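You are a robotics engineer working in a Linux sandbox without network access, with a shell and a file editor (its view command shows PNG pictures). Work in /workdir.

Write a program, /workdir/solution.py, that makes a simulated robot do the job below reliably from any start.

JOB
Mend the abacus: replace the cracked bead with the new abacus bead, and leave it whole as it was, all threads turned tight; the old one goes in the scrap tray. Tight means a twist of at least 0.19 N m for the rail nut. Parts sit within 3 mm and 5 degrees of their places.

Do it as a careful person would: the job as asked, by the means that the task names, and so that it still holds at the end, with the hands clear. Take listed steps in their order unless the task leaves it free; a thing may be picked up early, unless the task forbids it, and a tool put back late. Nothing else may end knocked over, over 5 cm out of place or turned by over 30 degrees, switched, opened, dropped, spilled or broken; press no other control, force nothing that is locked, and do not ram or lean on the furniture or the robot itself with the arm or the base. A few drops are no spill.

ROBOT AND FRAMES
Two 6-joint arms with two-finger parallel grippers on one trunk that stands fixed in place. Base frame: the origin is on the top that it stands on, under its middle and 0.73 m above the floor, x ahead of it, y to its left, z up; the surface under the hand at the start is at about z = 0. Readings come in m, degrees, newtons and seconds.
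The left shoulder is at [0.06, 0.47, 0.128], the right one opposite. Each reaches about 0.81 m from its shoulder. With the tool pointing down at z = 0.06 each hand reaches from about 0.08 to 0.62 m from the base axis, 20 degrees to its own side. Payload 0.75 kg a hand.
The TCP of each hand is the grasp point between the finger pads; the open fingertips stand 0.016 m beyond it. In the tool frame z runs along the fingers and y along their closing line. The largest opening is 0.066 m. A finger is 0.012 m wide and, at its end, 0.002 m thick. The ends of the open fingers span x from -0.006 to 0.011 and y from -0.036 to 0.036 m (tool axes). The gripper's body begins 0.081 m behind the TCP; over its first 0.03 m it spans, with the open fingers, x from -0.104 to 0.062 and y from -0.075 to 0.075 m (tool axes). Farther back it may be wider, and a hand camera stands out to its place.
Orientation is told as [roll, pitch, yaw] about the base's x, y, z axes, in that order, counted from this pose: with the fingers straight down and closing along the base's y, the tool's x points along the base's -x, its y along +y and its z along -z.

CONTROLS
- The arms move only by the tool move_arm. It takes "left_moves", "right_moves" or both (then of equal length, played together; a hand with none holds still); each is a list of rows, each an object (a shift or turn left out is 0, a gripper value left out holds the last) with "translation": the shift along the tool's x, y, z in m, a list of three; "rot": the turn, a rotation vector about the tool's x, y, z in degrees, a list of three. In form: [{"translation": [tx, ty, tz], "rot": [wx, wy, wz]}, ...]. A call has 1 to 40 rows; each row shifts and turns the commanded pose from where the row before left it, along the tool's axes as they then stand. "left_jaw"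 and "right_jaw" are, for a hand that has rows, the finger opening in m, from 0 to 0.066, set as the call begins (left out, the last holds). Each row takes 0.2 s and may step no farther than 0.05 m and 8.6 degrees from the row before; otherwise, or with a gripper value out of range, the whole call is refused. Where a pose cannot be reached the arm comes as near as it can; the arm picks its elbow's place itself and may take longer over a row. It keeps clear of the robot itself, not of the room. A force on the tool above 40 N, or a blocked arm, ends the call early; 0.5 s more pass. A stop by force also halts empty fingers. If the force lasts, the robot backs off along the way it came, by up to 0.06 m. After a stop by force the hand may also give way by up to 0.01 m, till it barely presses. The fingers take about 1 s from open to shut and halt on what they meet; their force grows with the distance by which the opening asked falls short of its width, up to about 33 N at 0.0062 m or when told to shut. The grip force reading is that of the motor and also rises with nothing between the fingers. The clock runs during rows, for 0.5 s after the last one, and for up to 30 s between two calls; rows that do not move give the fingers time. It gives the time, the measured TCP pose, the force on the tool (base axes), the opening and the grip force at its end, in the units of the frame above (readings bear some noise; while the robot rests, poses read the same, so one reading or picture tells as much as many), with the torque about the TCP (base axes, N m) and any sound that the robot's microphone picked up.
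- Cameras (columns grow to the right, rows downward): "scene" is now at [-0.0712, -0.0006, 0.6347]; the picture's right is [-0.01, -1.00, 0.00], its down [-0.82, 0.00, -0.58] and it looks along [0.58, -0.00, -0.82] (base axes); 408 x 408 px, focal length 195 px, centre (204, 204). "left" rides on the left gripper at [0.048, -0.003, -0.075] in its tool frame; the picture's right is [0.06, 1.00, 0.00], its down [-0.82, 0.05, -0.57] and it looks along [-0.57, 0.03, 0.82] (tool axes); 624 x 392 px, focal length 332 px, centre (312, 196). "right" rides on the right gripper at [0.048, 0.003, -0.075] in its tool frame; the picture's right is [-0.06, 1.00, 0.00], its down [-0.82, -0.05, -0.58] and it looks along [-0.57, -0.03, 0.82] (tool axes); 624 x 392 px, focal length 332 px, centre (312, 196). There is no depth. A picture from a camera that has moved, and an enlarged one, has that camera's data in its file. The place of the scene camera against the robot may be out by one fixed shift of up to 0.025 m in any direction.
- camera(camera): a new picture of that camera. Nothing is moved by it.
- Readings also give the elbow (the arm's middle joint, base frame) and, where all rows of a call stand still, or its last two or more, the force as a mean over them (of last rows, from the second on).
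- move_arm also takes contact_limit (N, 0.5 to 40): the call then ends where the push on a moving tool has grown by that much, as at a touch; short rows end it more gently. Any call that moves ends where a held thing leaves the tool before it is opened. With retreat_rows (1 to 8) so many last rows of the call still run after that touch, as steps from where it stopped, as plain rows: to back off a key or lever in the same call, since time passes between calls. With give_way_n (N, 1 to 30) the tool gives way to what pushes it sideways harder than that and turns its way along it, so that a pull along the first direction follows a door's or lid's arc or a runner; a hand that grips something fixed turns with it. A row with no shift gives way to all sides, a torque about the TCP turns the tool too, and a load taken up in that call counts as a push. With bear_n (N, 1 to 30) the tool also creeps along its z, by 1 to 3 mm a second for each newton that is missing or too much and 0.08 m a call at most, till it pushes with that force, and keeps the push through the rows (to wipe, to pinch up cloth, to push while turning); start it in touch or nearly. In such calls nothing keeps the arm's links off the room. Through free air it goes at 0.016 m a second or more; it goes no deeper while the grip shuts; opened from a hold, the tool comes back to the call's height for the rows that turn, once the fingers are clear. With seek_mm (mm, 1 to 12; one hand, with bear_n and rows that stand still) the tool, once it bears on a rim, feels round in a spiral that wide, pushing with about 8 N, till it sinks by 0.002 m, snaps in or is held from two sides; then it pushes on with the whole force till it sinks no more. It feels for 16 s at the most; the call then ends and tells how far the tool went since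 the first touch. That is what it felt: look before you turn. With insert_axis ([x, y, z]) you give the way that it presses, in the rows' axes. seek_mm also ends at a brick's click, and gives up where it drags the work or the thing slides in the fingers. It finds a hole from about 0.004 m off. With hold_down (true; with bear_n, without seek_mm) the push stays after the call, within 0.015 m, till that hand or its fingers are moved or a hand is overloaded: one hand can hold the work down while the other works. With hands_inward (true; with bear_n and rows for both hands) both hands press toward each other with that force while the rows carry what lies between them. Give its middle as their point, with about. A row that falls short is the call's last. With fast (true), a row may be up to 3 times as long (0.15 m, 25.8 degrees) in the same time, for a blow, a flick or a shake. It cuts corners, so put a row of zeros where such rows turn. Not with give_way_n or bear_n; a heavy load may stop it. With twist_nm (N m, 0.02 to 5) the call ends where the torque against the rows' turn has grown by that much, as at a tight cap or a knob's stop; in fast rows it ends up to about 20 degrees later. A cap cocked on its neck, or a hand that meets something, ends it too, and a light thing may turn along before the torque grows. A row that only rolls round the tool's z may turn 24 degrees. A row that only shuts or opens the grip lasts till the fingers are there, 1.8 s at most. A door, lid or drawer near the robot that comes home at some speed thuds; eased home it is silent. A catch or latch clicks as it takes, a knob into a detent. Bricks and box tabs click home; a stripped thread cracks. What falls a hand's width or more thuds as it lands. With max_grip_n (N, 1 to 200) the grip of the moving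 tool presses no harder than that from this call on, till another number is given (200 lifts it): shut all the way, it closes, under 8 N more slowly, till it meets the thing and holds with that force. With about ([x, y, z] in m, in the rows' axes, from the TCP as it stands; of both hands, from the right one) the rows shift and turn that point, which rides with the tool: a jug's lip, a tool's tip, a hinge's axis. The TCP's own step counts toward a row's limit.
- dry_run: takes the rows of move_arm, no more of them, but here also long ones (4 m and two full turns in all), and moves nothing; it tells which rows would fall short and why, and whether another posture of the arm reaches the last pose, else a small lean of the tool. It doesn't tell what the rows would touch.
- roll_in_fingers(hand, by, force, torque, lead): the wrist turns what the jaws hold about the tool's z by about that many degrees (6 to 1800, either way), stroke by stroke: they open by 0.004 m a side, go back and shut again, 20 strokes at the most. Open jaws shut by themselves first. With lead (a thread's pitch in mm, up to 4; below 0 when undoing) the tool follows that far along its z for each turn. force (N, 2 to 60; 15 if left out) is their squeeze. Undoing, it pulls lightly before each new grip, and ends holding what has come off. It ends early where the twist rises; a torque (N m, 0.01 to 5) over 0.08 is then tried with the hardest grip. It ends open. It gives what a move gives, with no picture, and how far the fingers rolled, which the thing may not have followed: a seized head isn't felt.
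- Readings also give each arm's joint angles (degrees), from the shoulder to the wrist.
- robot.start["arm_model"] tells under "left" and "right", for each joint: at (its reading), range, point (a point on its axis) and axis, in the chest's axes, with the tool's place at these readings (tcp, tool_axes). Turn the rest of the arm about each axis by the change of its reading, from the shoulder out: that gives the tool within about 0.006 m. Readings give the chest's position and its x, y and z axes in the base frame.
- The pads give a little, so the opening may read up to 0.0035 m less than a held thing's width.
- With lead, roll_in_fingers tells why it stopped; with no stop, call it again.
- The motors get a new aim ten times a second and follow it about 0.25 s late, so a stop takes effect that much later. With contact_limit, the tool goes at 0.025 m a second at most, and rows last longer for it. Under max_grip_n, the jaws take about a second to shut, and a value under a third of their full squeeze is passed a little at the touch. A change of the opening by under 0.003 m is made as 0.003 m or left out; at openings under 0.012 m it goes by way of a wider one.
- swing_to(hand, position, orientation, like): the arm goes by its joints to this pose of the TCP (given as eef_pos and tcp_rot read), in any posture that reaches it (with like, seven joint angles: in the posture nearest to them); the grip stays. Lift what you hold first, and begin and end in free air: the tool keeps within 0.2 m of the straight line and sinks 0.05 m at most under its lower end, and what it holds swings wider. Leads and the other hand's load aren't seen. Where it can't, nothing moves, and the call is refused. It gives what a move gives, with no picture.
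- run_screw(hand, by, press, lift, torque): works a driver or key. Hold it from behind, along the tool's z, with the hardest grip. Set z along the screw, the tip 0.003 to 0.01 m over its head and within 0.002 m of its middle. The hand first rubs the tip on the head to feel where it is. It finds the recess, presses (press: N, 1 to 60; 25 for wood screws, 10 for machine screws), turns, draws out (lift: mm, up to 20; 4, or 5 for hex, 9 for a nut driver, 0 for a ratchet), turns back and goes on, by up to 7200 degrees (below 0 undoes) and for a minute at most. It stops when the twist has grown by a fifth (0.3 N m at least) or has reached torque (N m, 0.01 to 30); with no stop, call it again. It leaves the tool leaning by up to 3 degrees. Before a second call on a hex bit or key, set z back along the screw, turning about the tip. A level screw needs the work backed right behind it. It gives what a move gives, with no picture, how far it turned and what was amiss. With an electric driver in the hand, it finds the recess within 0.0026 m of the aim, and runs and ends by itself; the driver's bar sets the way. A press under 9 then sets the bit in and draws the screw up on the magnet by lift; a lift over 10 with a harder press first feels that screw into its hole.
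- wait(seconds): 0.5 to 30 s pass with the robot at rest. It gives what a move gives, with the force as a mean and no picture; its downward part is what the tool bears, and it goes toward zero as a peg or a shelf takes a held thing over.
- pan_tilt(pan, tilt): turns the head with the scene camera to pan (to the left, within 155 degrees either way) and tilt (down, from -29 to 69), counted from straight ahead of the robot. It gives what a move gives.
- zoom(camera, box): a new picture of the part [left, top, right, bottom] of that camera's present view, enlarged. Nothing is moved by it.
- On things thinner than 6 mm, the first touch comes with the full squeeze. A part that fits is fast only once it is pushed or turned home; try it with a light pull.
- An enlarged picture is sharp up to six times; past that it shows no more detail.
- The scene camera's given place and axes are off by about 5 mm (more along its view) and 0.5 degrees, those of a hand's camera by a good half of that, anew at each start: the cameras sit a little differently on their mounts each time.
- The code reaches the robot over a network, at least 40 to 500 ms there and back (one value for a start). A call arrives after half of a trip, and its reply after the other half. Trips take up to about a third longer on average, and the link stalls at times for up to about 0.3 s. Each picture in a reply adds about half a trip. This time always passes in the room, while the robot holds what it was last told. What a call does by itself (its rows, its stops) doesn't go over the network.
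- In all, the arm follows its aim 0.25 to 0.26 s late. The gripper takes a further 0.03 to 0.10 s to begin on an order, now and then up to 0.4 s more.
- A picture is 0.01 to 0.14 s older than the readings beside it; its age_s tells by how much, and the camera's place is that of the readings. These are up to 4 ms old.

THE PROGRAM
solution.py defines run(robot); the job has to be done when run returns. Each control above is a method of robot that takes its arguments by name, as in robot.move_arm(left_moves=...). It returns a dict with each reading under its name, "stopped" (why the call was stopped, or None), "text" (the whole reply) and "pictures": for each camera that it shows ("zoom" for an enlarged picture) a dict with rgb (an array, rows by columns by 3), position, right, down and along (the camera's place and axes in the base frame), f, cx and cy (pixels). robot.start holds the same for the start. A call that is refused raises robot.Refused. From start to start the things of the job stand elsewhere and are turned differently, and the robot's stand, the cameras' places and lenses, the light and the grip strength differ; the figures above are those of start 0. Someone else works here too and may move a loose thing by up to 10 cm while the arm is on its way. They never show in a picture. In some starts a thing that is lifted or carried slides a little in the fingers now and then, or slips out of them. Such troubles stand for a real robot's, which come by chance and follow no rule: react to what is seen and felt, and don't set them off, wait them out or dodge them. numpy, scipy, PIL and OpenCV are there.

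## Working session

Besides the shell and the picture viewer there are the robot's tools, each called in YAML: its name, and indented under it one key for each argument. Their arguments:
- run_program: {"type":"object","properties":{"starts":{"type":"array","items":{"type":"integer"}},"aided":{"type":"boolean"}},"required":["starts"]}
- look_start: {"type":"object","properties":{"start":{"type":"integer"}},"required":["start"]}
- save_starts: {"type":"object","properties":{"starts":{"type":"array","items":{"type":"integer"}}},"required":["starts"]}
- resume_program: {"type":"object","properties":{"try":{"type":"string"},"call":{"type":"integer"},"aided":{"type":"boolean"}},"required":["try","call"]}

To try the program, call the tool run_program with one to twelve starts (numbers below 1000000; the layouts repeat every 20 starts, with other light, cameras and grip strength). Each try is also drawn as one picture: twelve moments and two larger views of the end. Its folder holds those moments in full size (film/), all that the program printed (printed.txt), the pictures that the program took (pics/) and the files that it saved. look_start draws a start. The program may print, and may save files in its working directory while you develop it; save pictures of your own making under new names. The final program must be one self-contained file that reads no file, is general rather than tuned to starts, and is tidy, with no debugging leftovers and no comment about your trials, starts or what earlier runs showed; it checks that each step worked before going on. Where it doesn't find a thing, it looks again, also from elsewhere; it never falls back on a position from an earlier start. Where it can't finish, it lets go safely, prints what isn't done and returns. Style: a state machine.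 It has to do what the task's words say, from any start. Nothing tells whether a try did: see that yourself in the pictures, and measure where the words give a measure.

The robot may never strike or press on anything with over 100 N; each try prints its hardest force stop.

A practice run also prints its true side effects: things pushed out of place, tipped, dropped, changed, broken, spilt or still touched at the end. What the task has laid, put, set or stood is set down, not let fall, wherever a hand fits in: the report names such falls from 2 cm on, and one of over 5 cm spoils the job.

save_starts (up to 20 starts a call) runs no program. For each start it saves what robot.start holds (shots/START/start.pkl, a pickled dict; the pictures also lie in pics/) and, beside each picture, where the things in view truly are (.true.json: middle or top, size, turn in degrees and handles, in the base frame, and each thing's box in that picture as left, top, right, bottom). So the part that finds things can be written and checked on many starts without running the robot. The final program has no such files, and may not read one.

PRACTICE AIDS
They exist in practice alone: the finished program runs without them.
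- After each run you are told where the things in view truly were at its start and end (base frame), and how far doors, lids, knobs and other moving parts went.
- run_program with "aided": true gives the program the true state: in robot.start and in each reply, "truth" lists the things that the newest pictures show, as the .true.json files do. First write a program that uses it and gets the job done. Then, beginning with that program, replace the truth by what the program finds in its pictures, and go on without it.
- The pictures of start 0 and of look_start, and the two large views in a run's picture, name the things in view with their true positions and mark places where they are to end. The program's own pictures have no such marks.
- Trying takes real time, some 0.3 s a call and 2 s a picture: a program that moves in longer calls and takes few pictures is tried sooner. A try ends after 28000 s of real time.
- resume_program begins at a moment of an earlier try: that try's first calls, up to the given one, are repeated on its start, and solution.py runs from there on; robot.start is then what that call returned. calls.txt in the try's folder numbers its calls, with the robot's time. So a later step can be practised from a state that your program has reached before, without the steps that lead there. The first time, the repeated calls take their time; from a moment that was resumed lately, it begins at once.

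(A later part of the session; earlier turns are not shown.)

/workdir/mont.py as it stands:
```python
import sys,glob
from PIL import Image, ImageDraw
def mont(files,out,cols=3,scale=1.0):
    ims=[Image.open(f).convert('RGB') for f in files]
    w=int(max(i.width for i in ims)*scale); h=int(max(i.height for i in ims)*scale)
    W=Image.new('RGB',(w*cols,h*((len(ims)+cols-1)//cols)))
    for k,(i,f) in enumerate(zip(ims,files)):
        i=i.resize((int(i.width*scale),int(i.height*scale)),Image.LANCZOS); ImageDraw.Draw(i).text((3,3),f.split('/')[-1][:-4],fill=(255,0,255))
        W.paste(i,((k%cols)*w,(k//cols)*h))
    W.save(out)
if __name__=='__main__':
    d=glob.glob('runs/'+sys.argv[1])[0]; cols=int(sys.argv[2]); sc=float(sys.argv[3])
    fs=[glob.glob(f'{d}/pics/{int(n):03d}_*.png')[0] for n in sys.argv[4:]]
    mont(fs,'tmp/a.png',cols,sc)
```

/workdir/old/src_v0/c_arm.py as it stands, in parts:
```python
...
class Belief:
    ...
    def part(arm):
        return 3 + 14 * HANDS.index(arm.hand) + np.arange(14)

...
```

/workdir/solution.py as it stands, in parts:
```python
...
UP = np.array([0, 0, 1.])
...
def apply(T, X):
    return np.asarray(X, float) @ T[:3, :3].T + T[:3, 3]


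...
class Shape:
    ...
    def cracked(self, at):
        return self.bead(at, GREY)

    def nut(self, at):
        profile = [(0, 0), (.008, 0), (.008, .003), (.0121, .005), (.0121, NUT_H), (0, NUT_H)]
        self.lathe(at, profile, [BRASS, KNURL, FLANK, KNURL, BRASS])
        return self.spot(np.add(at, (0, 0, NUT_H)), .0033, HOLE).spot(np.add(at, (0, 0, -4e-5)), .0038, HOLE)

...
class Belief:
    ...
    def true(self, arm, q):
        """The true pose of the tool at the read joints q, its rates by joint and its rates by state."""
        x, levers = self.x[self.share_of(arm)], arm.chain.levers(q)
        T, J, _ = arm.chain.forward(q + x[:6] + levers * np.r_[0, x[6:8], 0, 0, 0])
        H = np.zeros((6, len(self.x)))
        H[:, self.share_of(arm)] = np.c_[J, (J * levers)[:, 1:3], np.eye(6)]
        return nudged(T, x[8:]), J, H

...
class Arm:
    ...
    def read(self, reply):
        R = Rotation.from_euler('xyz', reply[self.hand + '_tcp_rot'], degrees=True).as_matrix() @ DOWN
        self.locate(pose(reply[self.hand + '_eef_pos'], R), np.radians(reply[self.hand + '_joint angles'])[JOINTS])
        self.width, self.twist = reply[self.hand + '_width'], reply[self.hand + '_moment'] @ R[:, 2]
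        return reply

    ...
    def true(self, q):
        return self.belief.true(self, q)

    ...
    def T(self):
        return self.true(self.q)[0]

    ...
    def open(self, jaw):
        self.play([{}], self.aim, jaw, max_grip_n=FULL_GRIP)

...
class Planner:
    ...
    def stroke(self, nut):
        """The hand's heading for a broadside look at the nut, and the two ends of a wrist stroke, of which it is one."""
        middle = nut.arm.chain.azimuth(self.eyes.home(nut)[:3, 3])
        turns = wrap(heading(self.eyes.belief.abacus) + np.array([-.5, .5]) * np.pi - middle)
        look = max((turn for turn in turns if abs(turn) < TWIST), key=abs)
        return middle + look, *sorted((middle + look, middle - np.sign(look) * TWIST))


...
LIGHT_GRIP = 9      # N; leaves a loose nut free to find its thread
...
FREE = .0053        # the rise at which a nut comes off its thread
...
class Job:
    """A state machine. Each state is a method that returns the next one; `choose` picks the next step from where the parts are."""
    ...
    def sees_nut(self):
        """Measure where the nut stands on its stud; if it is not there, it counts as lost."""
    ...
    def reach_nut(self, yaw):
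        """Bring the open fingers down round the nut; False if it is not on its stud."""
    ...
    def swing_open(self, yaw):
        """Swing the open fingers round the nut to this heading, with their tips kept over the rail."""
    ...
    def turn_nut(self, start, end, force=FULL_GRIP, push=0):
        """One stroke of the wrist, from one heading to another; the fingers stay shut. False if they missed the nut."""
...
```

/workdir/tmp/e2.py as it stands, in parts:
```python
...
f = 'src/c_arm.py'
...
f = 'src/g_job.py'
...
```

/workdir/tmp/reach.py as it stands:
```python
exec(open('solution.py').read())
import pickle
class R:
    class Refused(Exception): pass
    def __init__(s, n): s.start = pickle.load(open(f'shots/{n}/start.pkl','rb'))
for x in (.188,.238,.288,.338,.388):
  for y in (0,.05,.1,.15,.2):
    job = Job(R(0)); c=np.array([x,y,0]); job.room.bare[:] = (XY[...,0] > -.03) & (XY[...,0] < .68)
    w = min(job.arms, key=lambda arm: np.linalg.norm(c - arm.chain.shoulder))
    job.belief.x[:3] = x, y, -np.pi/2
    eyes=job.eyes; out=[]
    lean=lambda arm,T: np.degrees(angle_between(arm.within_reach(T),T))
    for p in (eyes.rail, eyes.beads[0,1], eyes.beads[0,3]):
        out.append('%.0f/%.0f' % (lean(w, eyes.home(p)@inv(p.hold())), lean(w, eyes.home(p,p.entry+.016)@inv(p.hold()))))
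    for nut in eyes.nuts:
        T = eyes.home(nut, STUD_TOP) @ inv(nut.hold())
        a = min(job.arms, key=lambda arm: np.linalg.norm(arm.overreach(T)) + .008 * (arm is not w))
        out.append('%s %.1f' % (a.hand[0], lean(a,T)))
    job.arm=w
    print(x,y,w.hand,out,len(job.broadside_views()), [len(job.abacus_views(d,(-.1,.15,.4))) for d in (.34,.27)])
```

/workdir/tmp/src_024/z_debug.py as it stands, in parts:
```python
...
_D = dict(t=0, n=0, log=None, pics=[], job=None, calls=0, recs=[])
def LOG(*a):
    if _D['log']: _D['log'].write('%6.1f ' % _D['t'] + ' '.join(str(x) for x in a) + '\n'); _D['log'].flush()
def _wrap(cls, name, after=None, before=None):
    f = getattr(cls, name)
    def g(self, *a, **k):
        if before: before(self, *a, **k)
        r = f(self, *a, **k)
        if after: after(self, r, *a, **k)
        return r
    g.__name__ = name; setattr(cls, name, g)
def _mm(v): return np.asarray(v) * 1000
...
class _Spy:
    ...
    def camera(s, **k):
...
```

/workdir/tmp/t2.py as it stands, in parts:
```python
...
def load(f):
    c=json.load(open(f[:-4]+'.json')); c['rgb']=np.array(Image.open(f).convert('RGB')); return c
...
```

View /workdir/tmp/a.png

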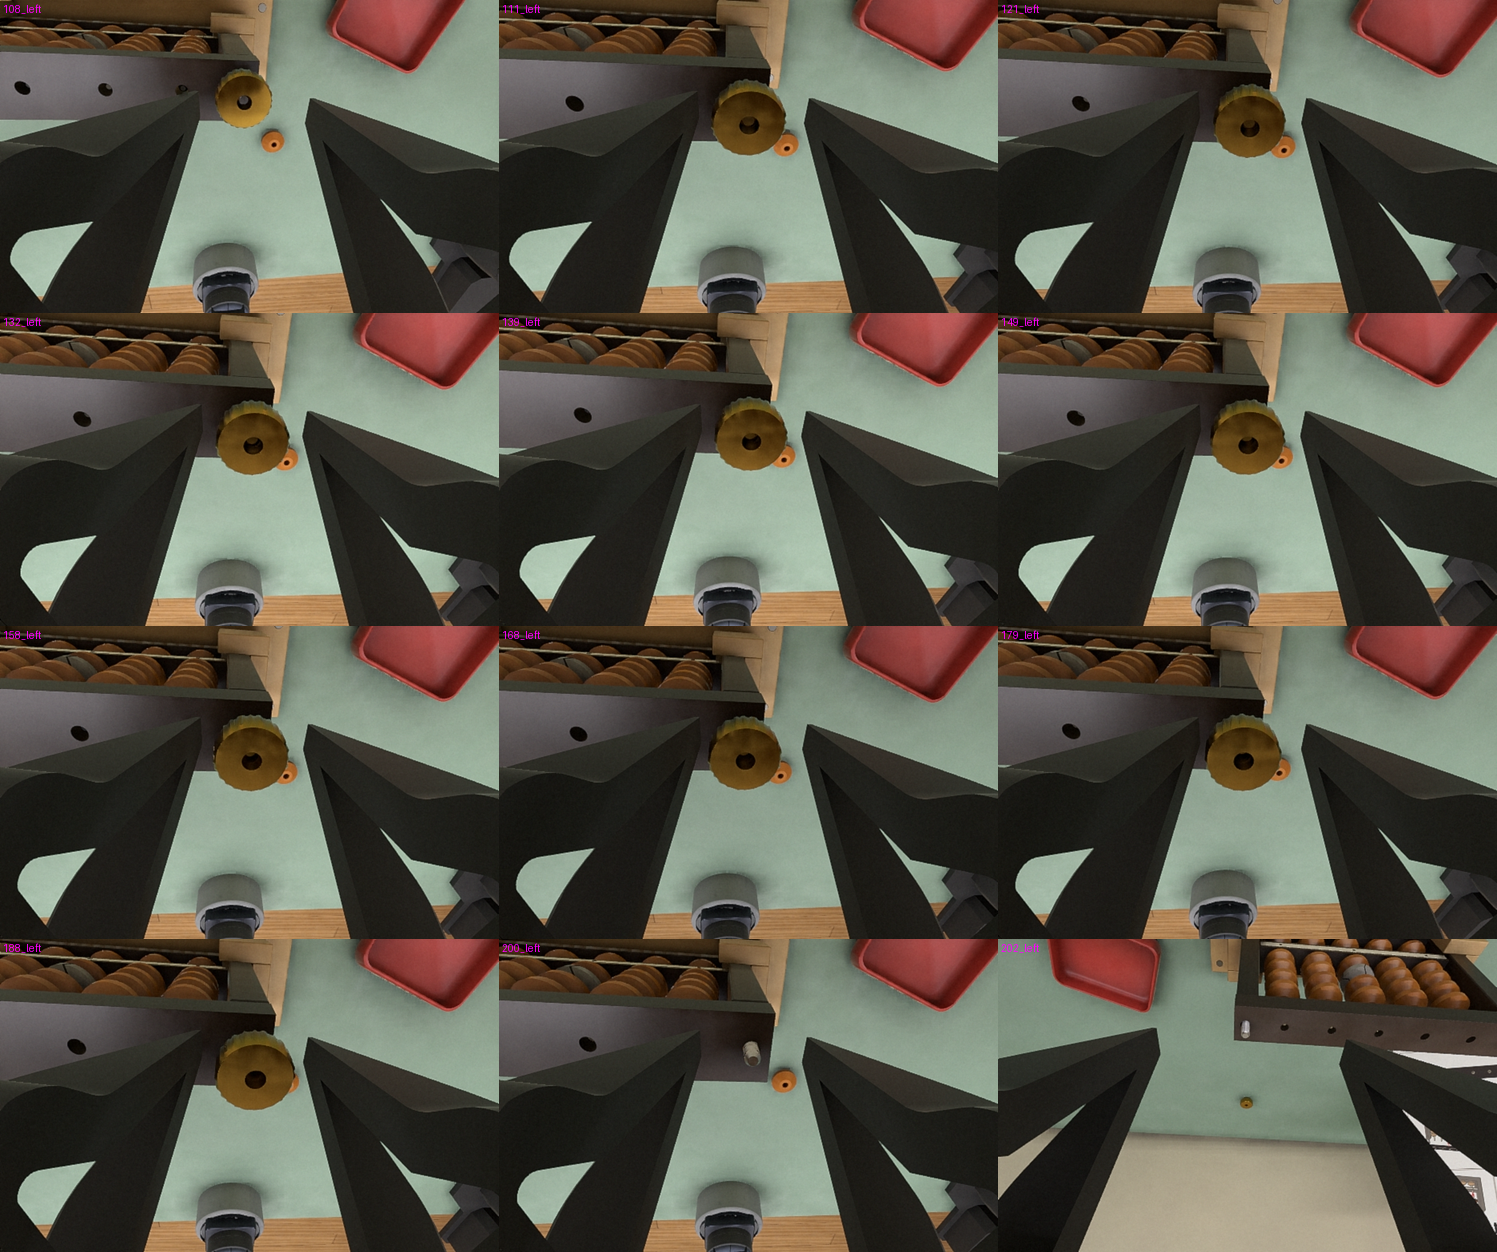

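```bash
cd /workdir; ls runs/024_start122/pics | grep png | sed -n 28,70p | tr '\n' ' '; python3 - <<'E'
from mont import mont
import glob
fs=sorted(glob.glob('runs/024_start122/pics/*_left.png'))
k=[i for i,f in enumerate(fs)]
print([f[-12:-9] for f in fs[15:50]])
mont(fs[18:48],'tmp/a.png',5,.5)
E
```

```text
097_left.png 103_left.png 106_left.png 111_left.png 114_left.png 118_left.png 130_left.png 140_left.png 150_left.png 158_left.png 164_left.png 175_left.png 186_left.png 193_left.png 204_left.png 219_left.png 222_left.png 239_left.png 242_left.png 254_left.png 256_left.png 269_left.png 272_left.png 284_left.png 286_left.png 294_left.png 296_left.png 298_left.png 300_left.png 304_right.png 306_right.png 308_scene.png 309_zoom.png 310_zoom.png 311_zoom.png 314_left.png 316_left.png 325_left.png 327_left.png 332_left.png 334_left.png 336_left.png 345_left.png ['103', '106', '111', '114', '118', '130', '140', '150', '158', '164', '175', '186', '193', '204', '219', '222', '239', '242', '254', '256', '269', '272', '284', '286', '294', '296', '298', '300', '314', '316', '325', '327', '332', '334', '336']
```

View /workdir/tmp/a.png

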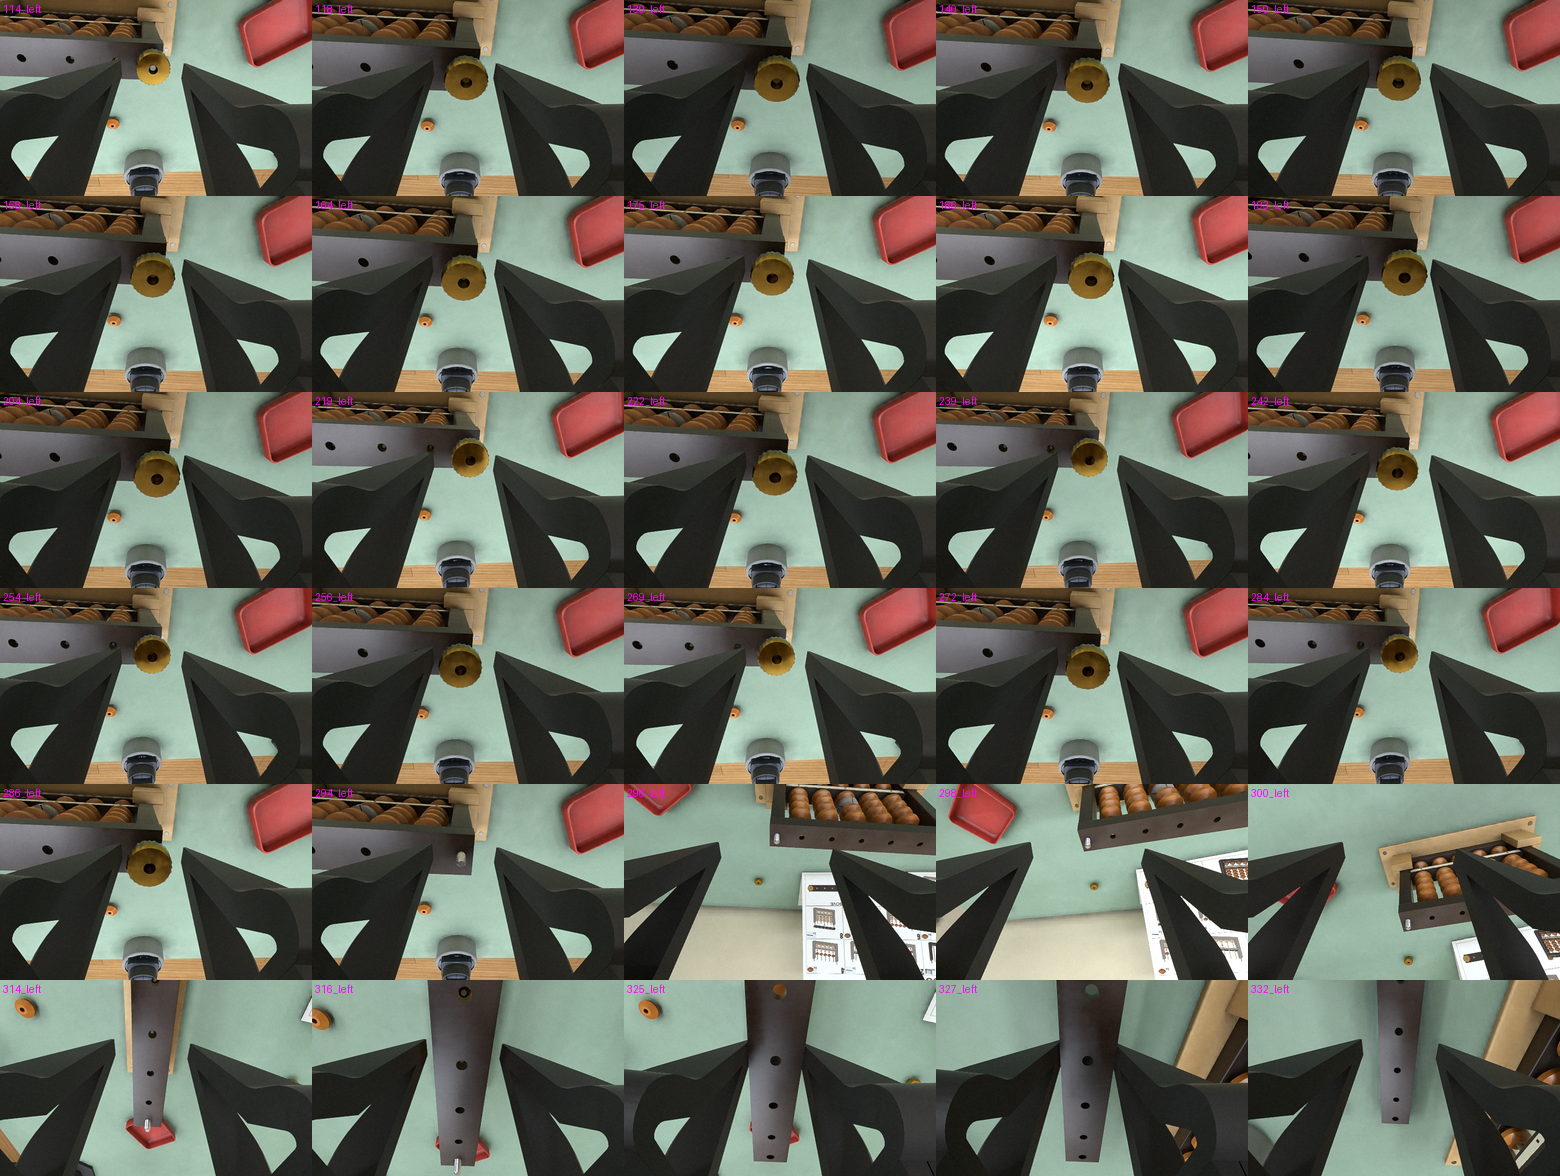

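```bash
cd /workdir; cat > src/x_far.py <<'E'

# ================= development only: cycles on the far nut
_D['cap'] = 760
def _nut_truth(tag):
    job = _D['job']; arm = job.arm; nut = job.eyes.nuts[1]
    r = job.robot._r.camera(camera=arm.hand); t = r.get('truth') or []
    t = t.get('things', []) if isinstance(t, dict) else t
    home = job.eyes.home(nut)[:3, 3]
    ns = [x for x in t if 'nut' in x['name'] and 'centre' in x and np.linalg.norm(np.subtract(x['centre'], home)[:2]) < .05]
    rl = [x for x in t if x['name'] == 'abacus rail']
    l = _D['last']; h = arm.hand
    LOG('      NUT', tag, [(_mm(x['centre']), x.get('tilt')) for x in ns], 'rail', [(_mm(x['centre']), x.get('tilt')) for x in rl], 'tip', _mm(apply(arm.T, UP * .009)), 'lean %.1f' % np.degrees(np.arccos(min(1, -arm.T[2, 2]))), 'F', l[h + '_force'], 'w', arm.width, 'J3 %.1f' % np.degrees(arm.q[2]))
def _near_free():
    job = _D['job']
    return job.part is job.eyes.nuts[1] and job.part.rise > .003 and job.part.where in ('stud', 'abacus')
_wrap(Arm, 'roll', lambda s, r, a: _near_free() and _nut_truth('roll'))
_wrap(Arm, 'shut', lambda s, r, *a: _near_free() and _nut_truth('shut'))
_wrap(Arm, 'open', lambda s, r, *a: _near_free() and _nut_truth('open'))
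_wrap(Job, 'recover', None, lambda s: s.part is s.eyes.nuts[1] and _nut_truth('stop'))
_choose = Job.choose
def _cycle(self):
    far = self.eyes.nuts[1]
    if self.cracked and far.where == 'hand' and self.cracked.where == 'abacus':
        self.cracked.where, self.assembly, far.tries = 'tray', [far], 0; self.stops = 0
        LOG('CYCLE off')
    return _choose(self)
_cycle.__name__ = 'choose'; Job.choose = _cycle
def _screw_on(self):
    nut, (look, low, high) = self.part, self.plan.stroke(self.part)
    LOG('SCREW_ON')
    if not self.reach_nut(look): return self.choose
    for _ in range(6):
        if nut.rise < .0036:
            self.cracked.where = 'abacus'; LOG('CYCLE on'); break
        self.turn_nut(high, low, LIGHT_GRIP, push=.002 * (nut.rise > FREE - .0008))
        self.swing_open(look)
        if not self.sees_nut(): break
    return self.choose
Job.screw_on = _screw_on
E
./build.sh src/z_debug.py src/x_far.py; python3 -m py_compile solution.py && echo ok; python3 - <<'E'
import json,glob
f=sorted(glob.glob('shots/0/pics/*left*.true.json'))[0]; t=json.load(open(f)); t=t.get('things',t) if isinstance(t,dict) else t
print([x for x in t if 'nut' in x['name'] or 'rail' in x['name']][:3])
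exec(open('tmp/reach.py').read().split('for x in')[0])
j=Job(R(0)); c=j.arms[0].chain; print(c.upper,c.fore,c.upper+c.fore,c.wrist,c.shoulder)
print(R(0).start['arm_model']['left']['range'])
E
```

```text
ok
[]
0.3058418055138964 0.299951912812704 0.6057937183266004 [-0.   0.  -0.2] [0.06 0.47 0.13]
[[-175.0, 175.0], [-104.0, 70.0], [0.0, 0.0], [2.0, 178.0], [-175.0, 175.0], [-105.0, 126.0], [-175.0, 175.0]]
```

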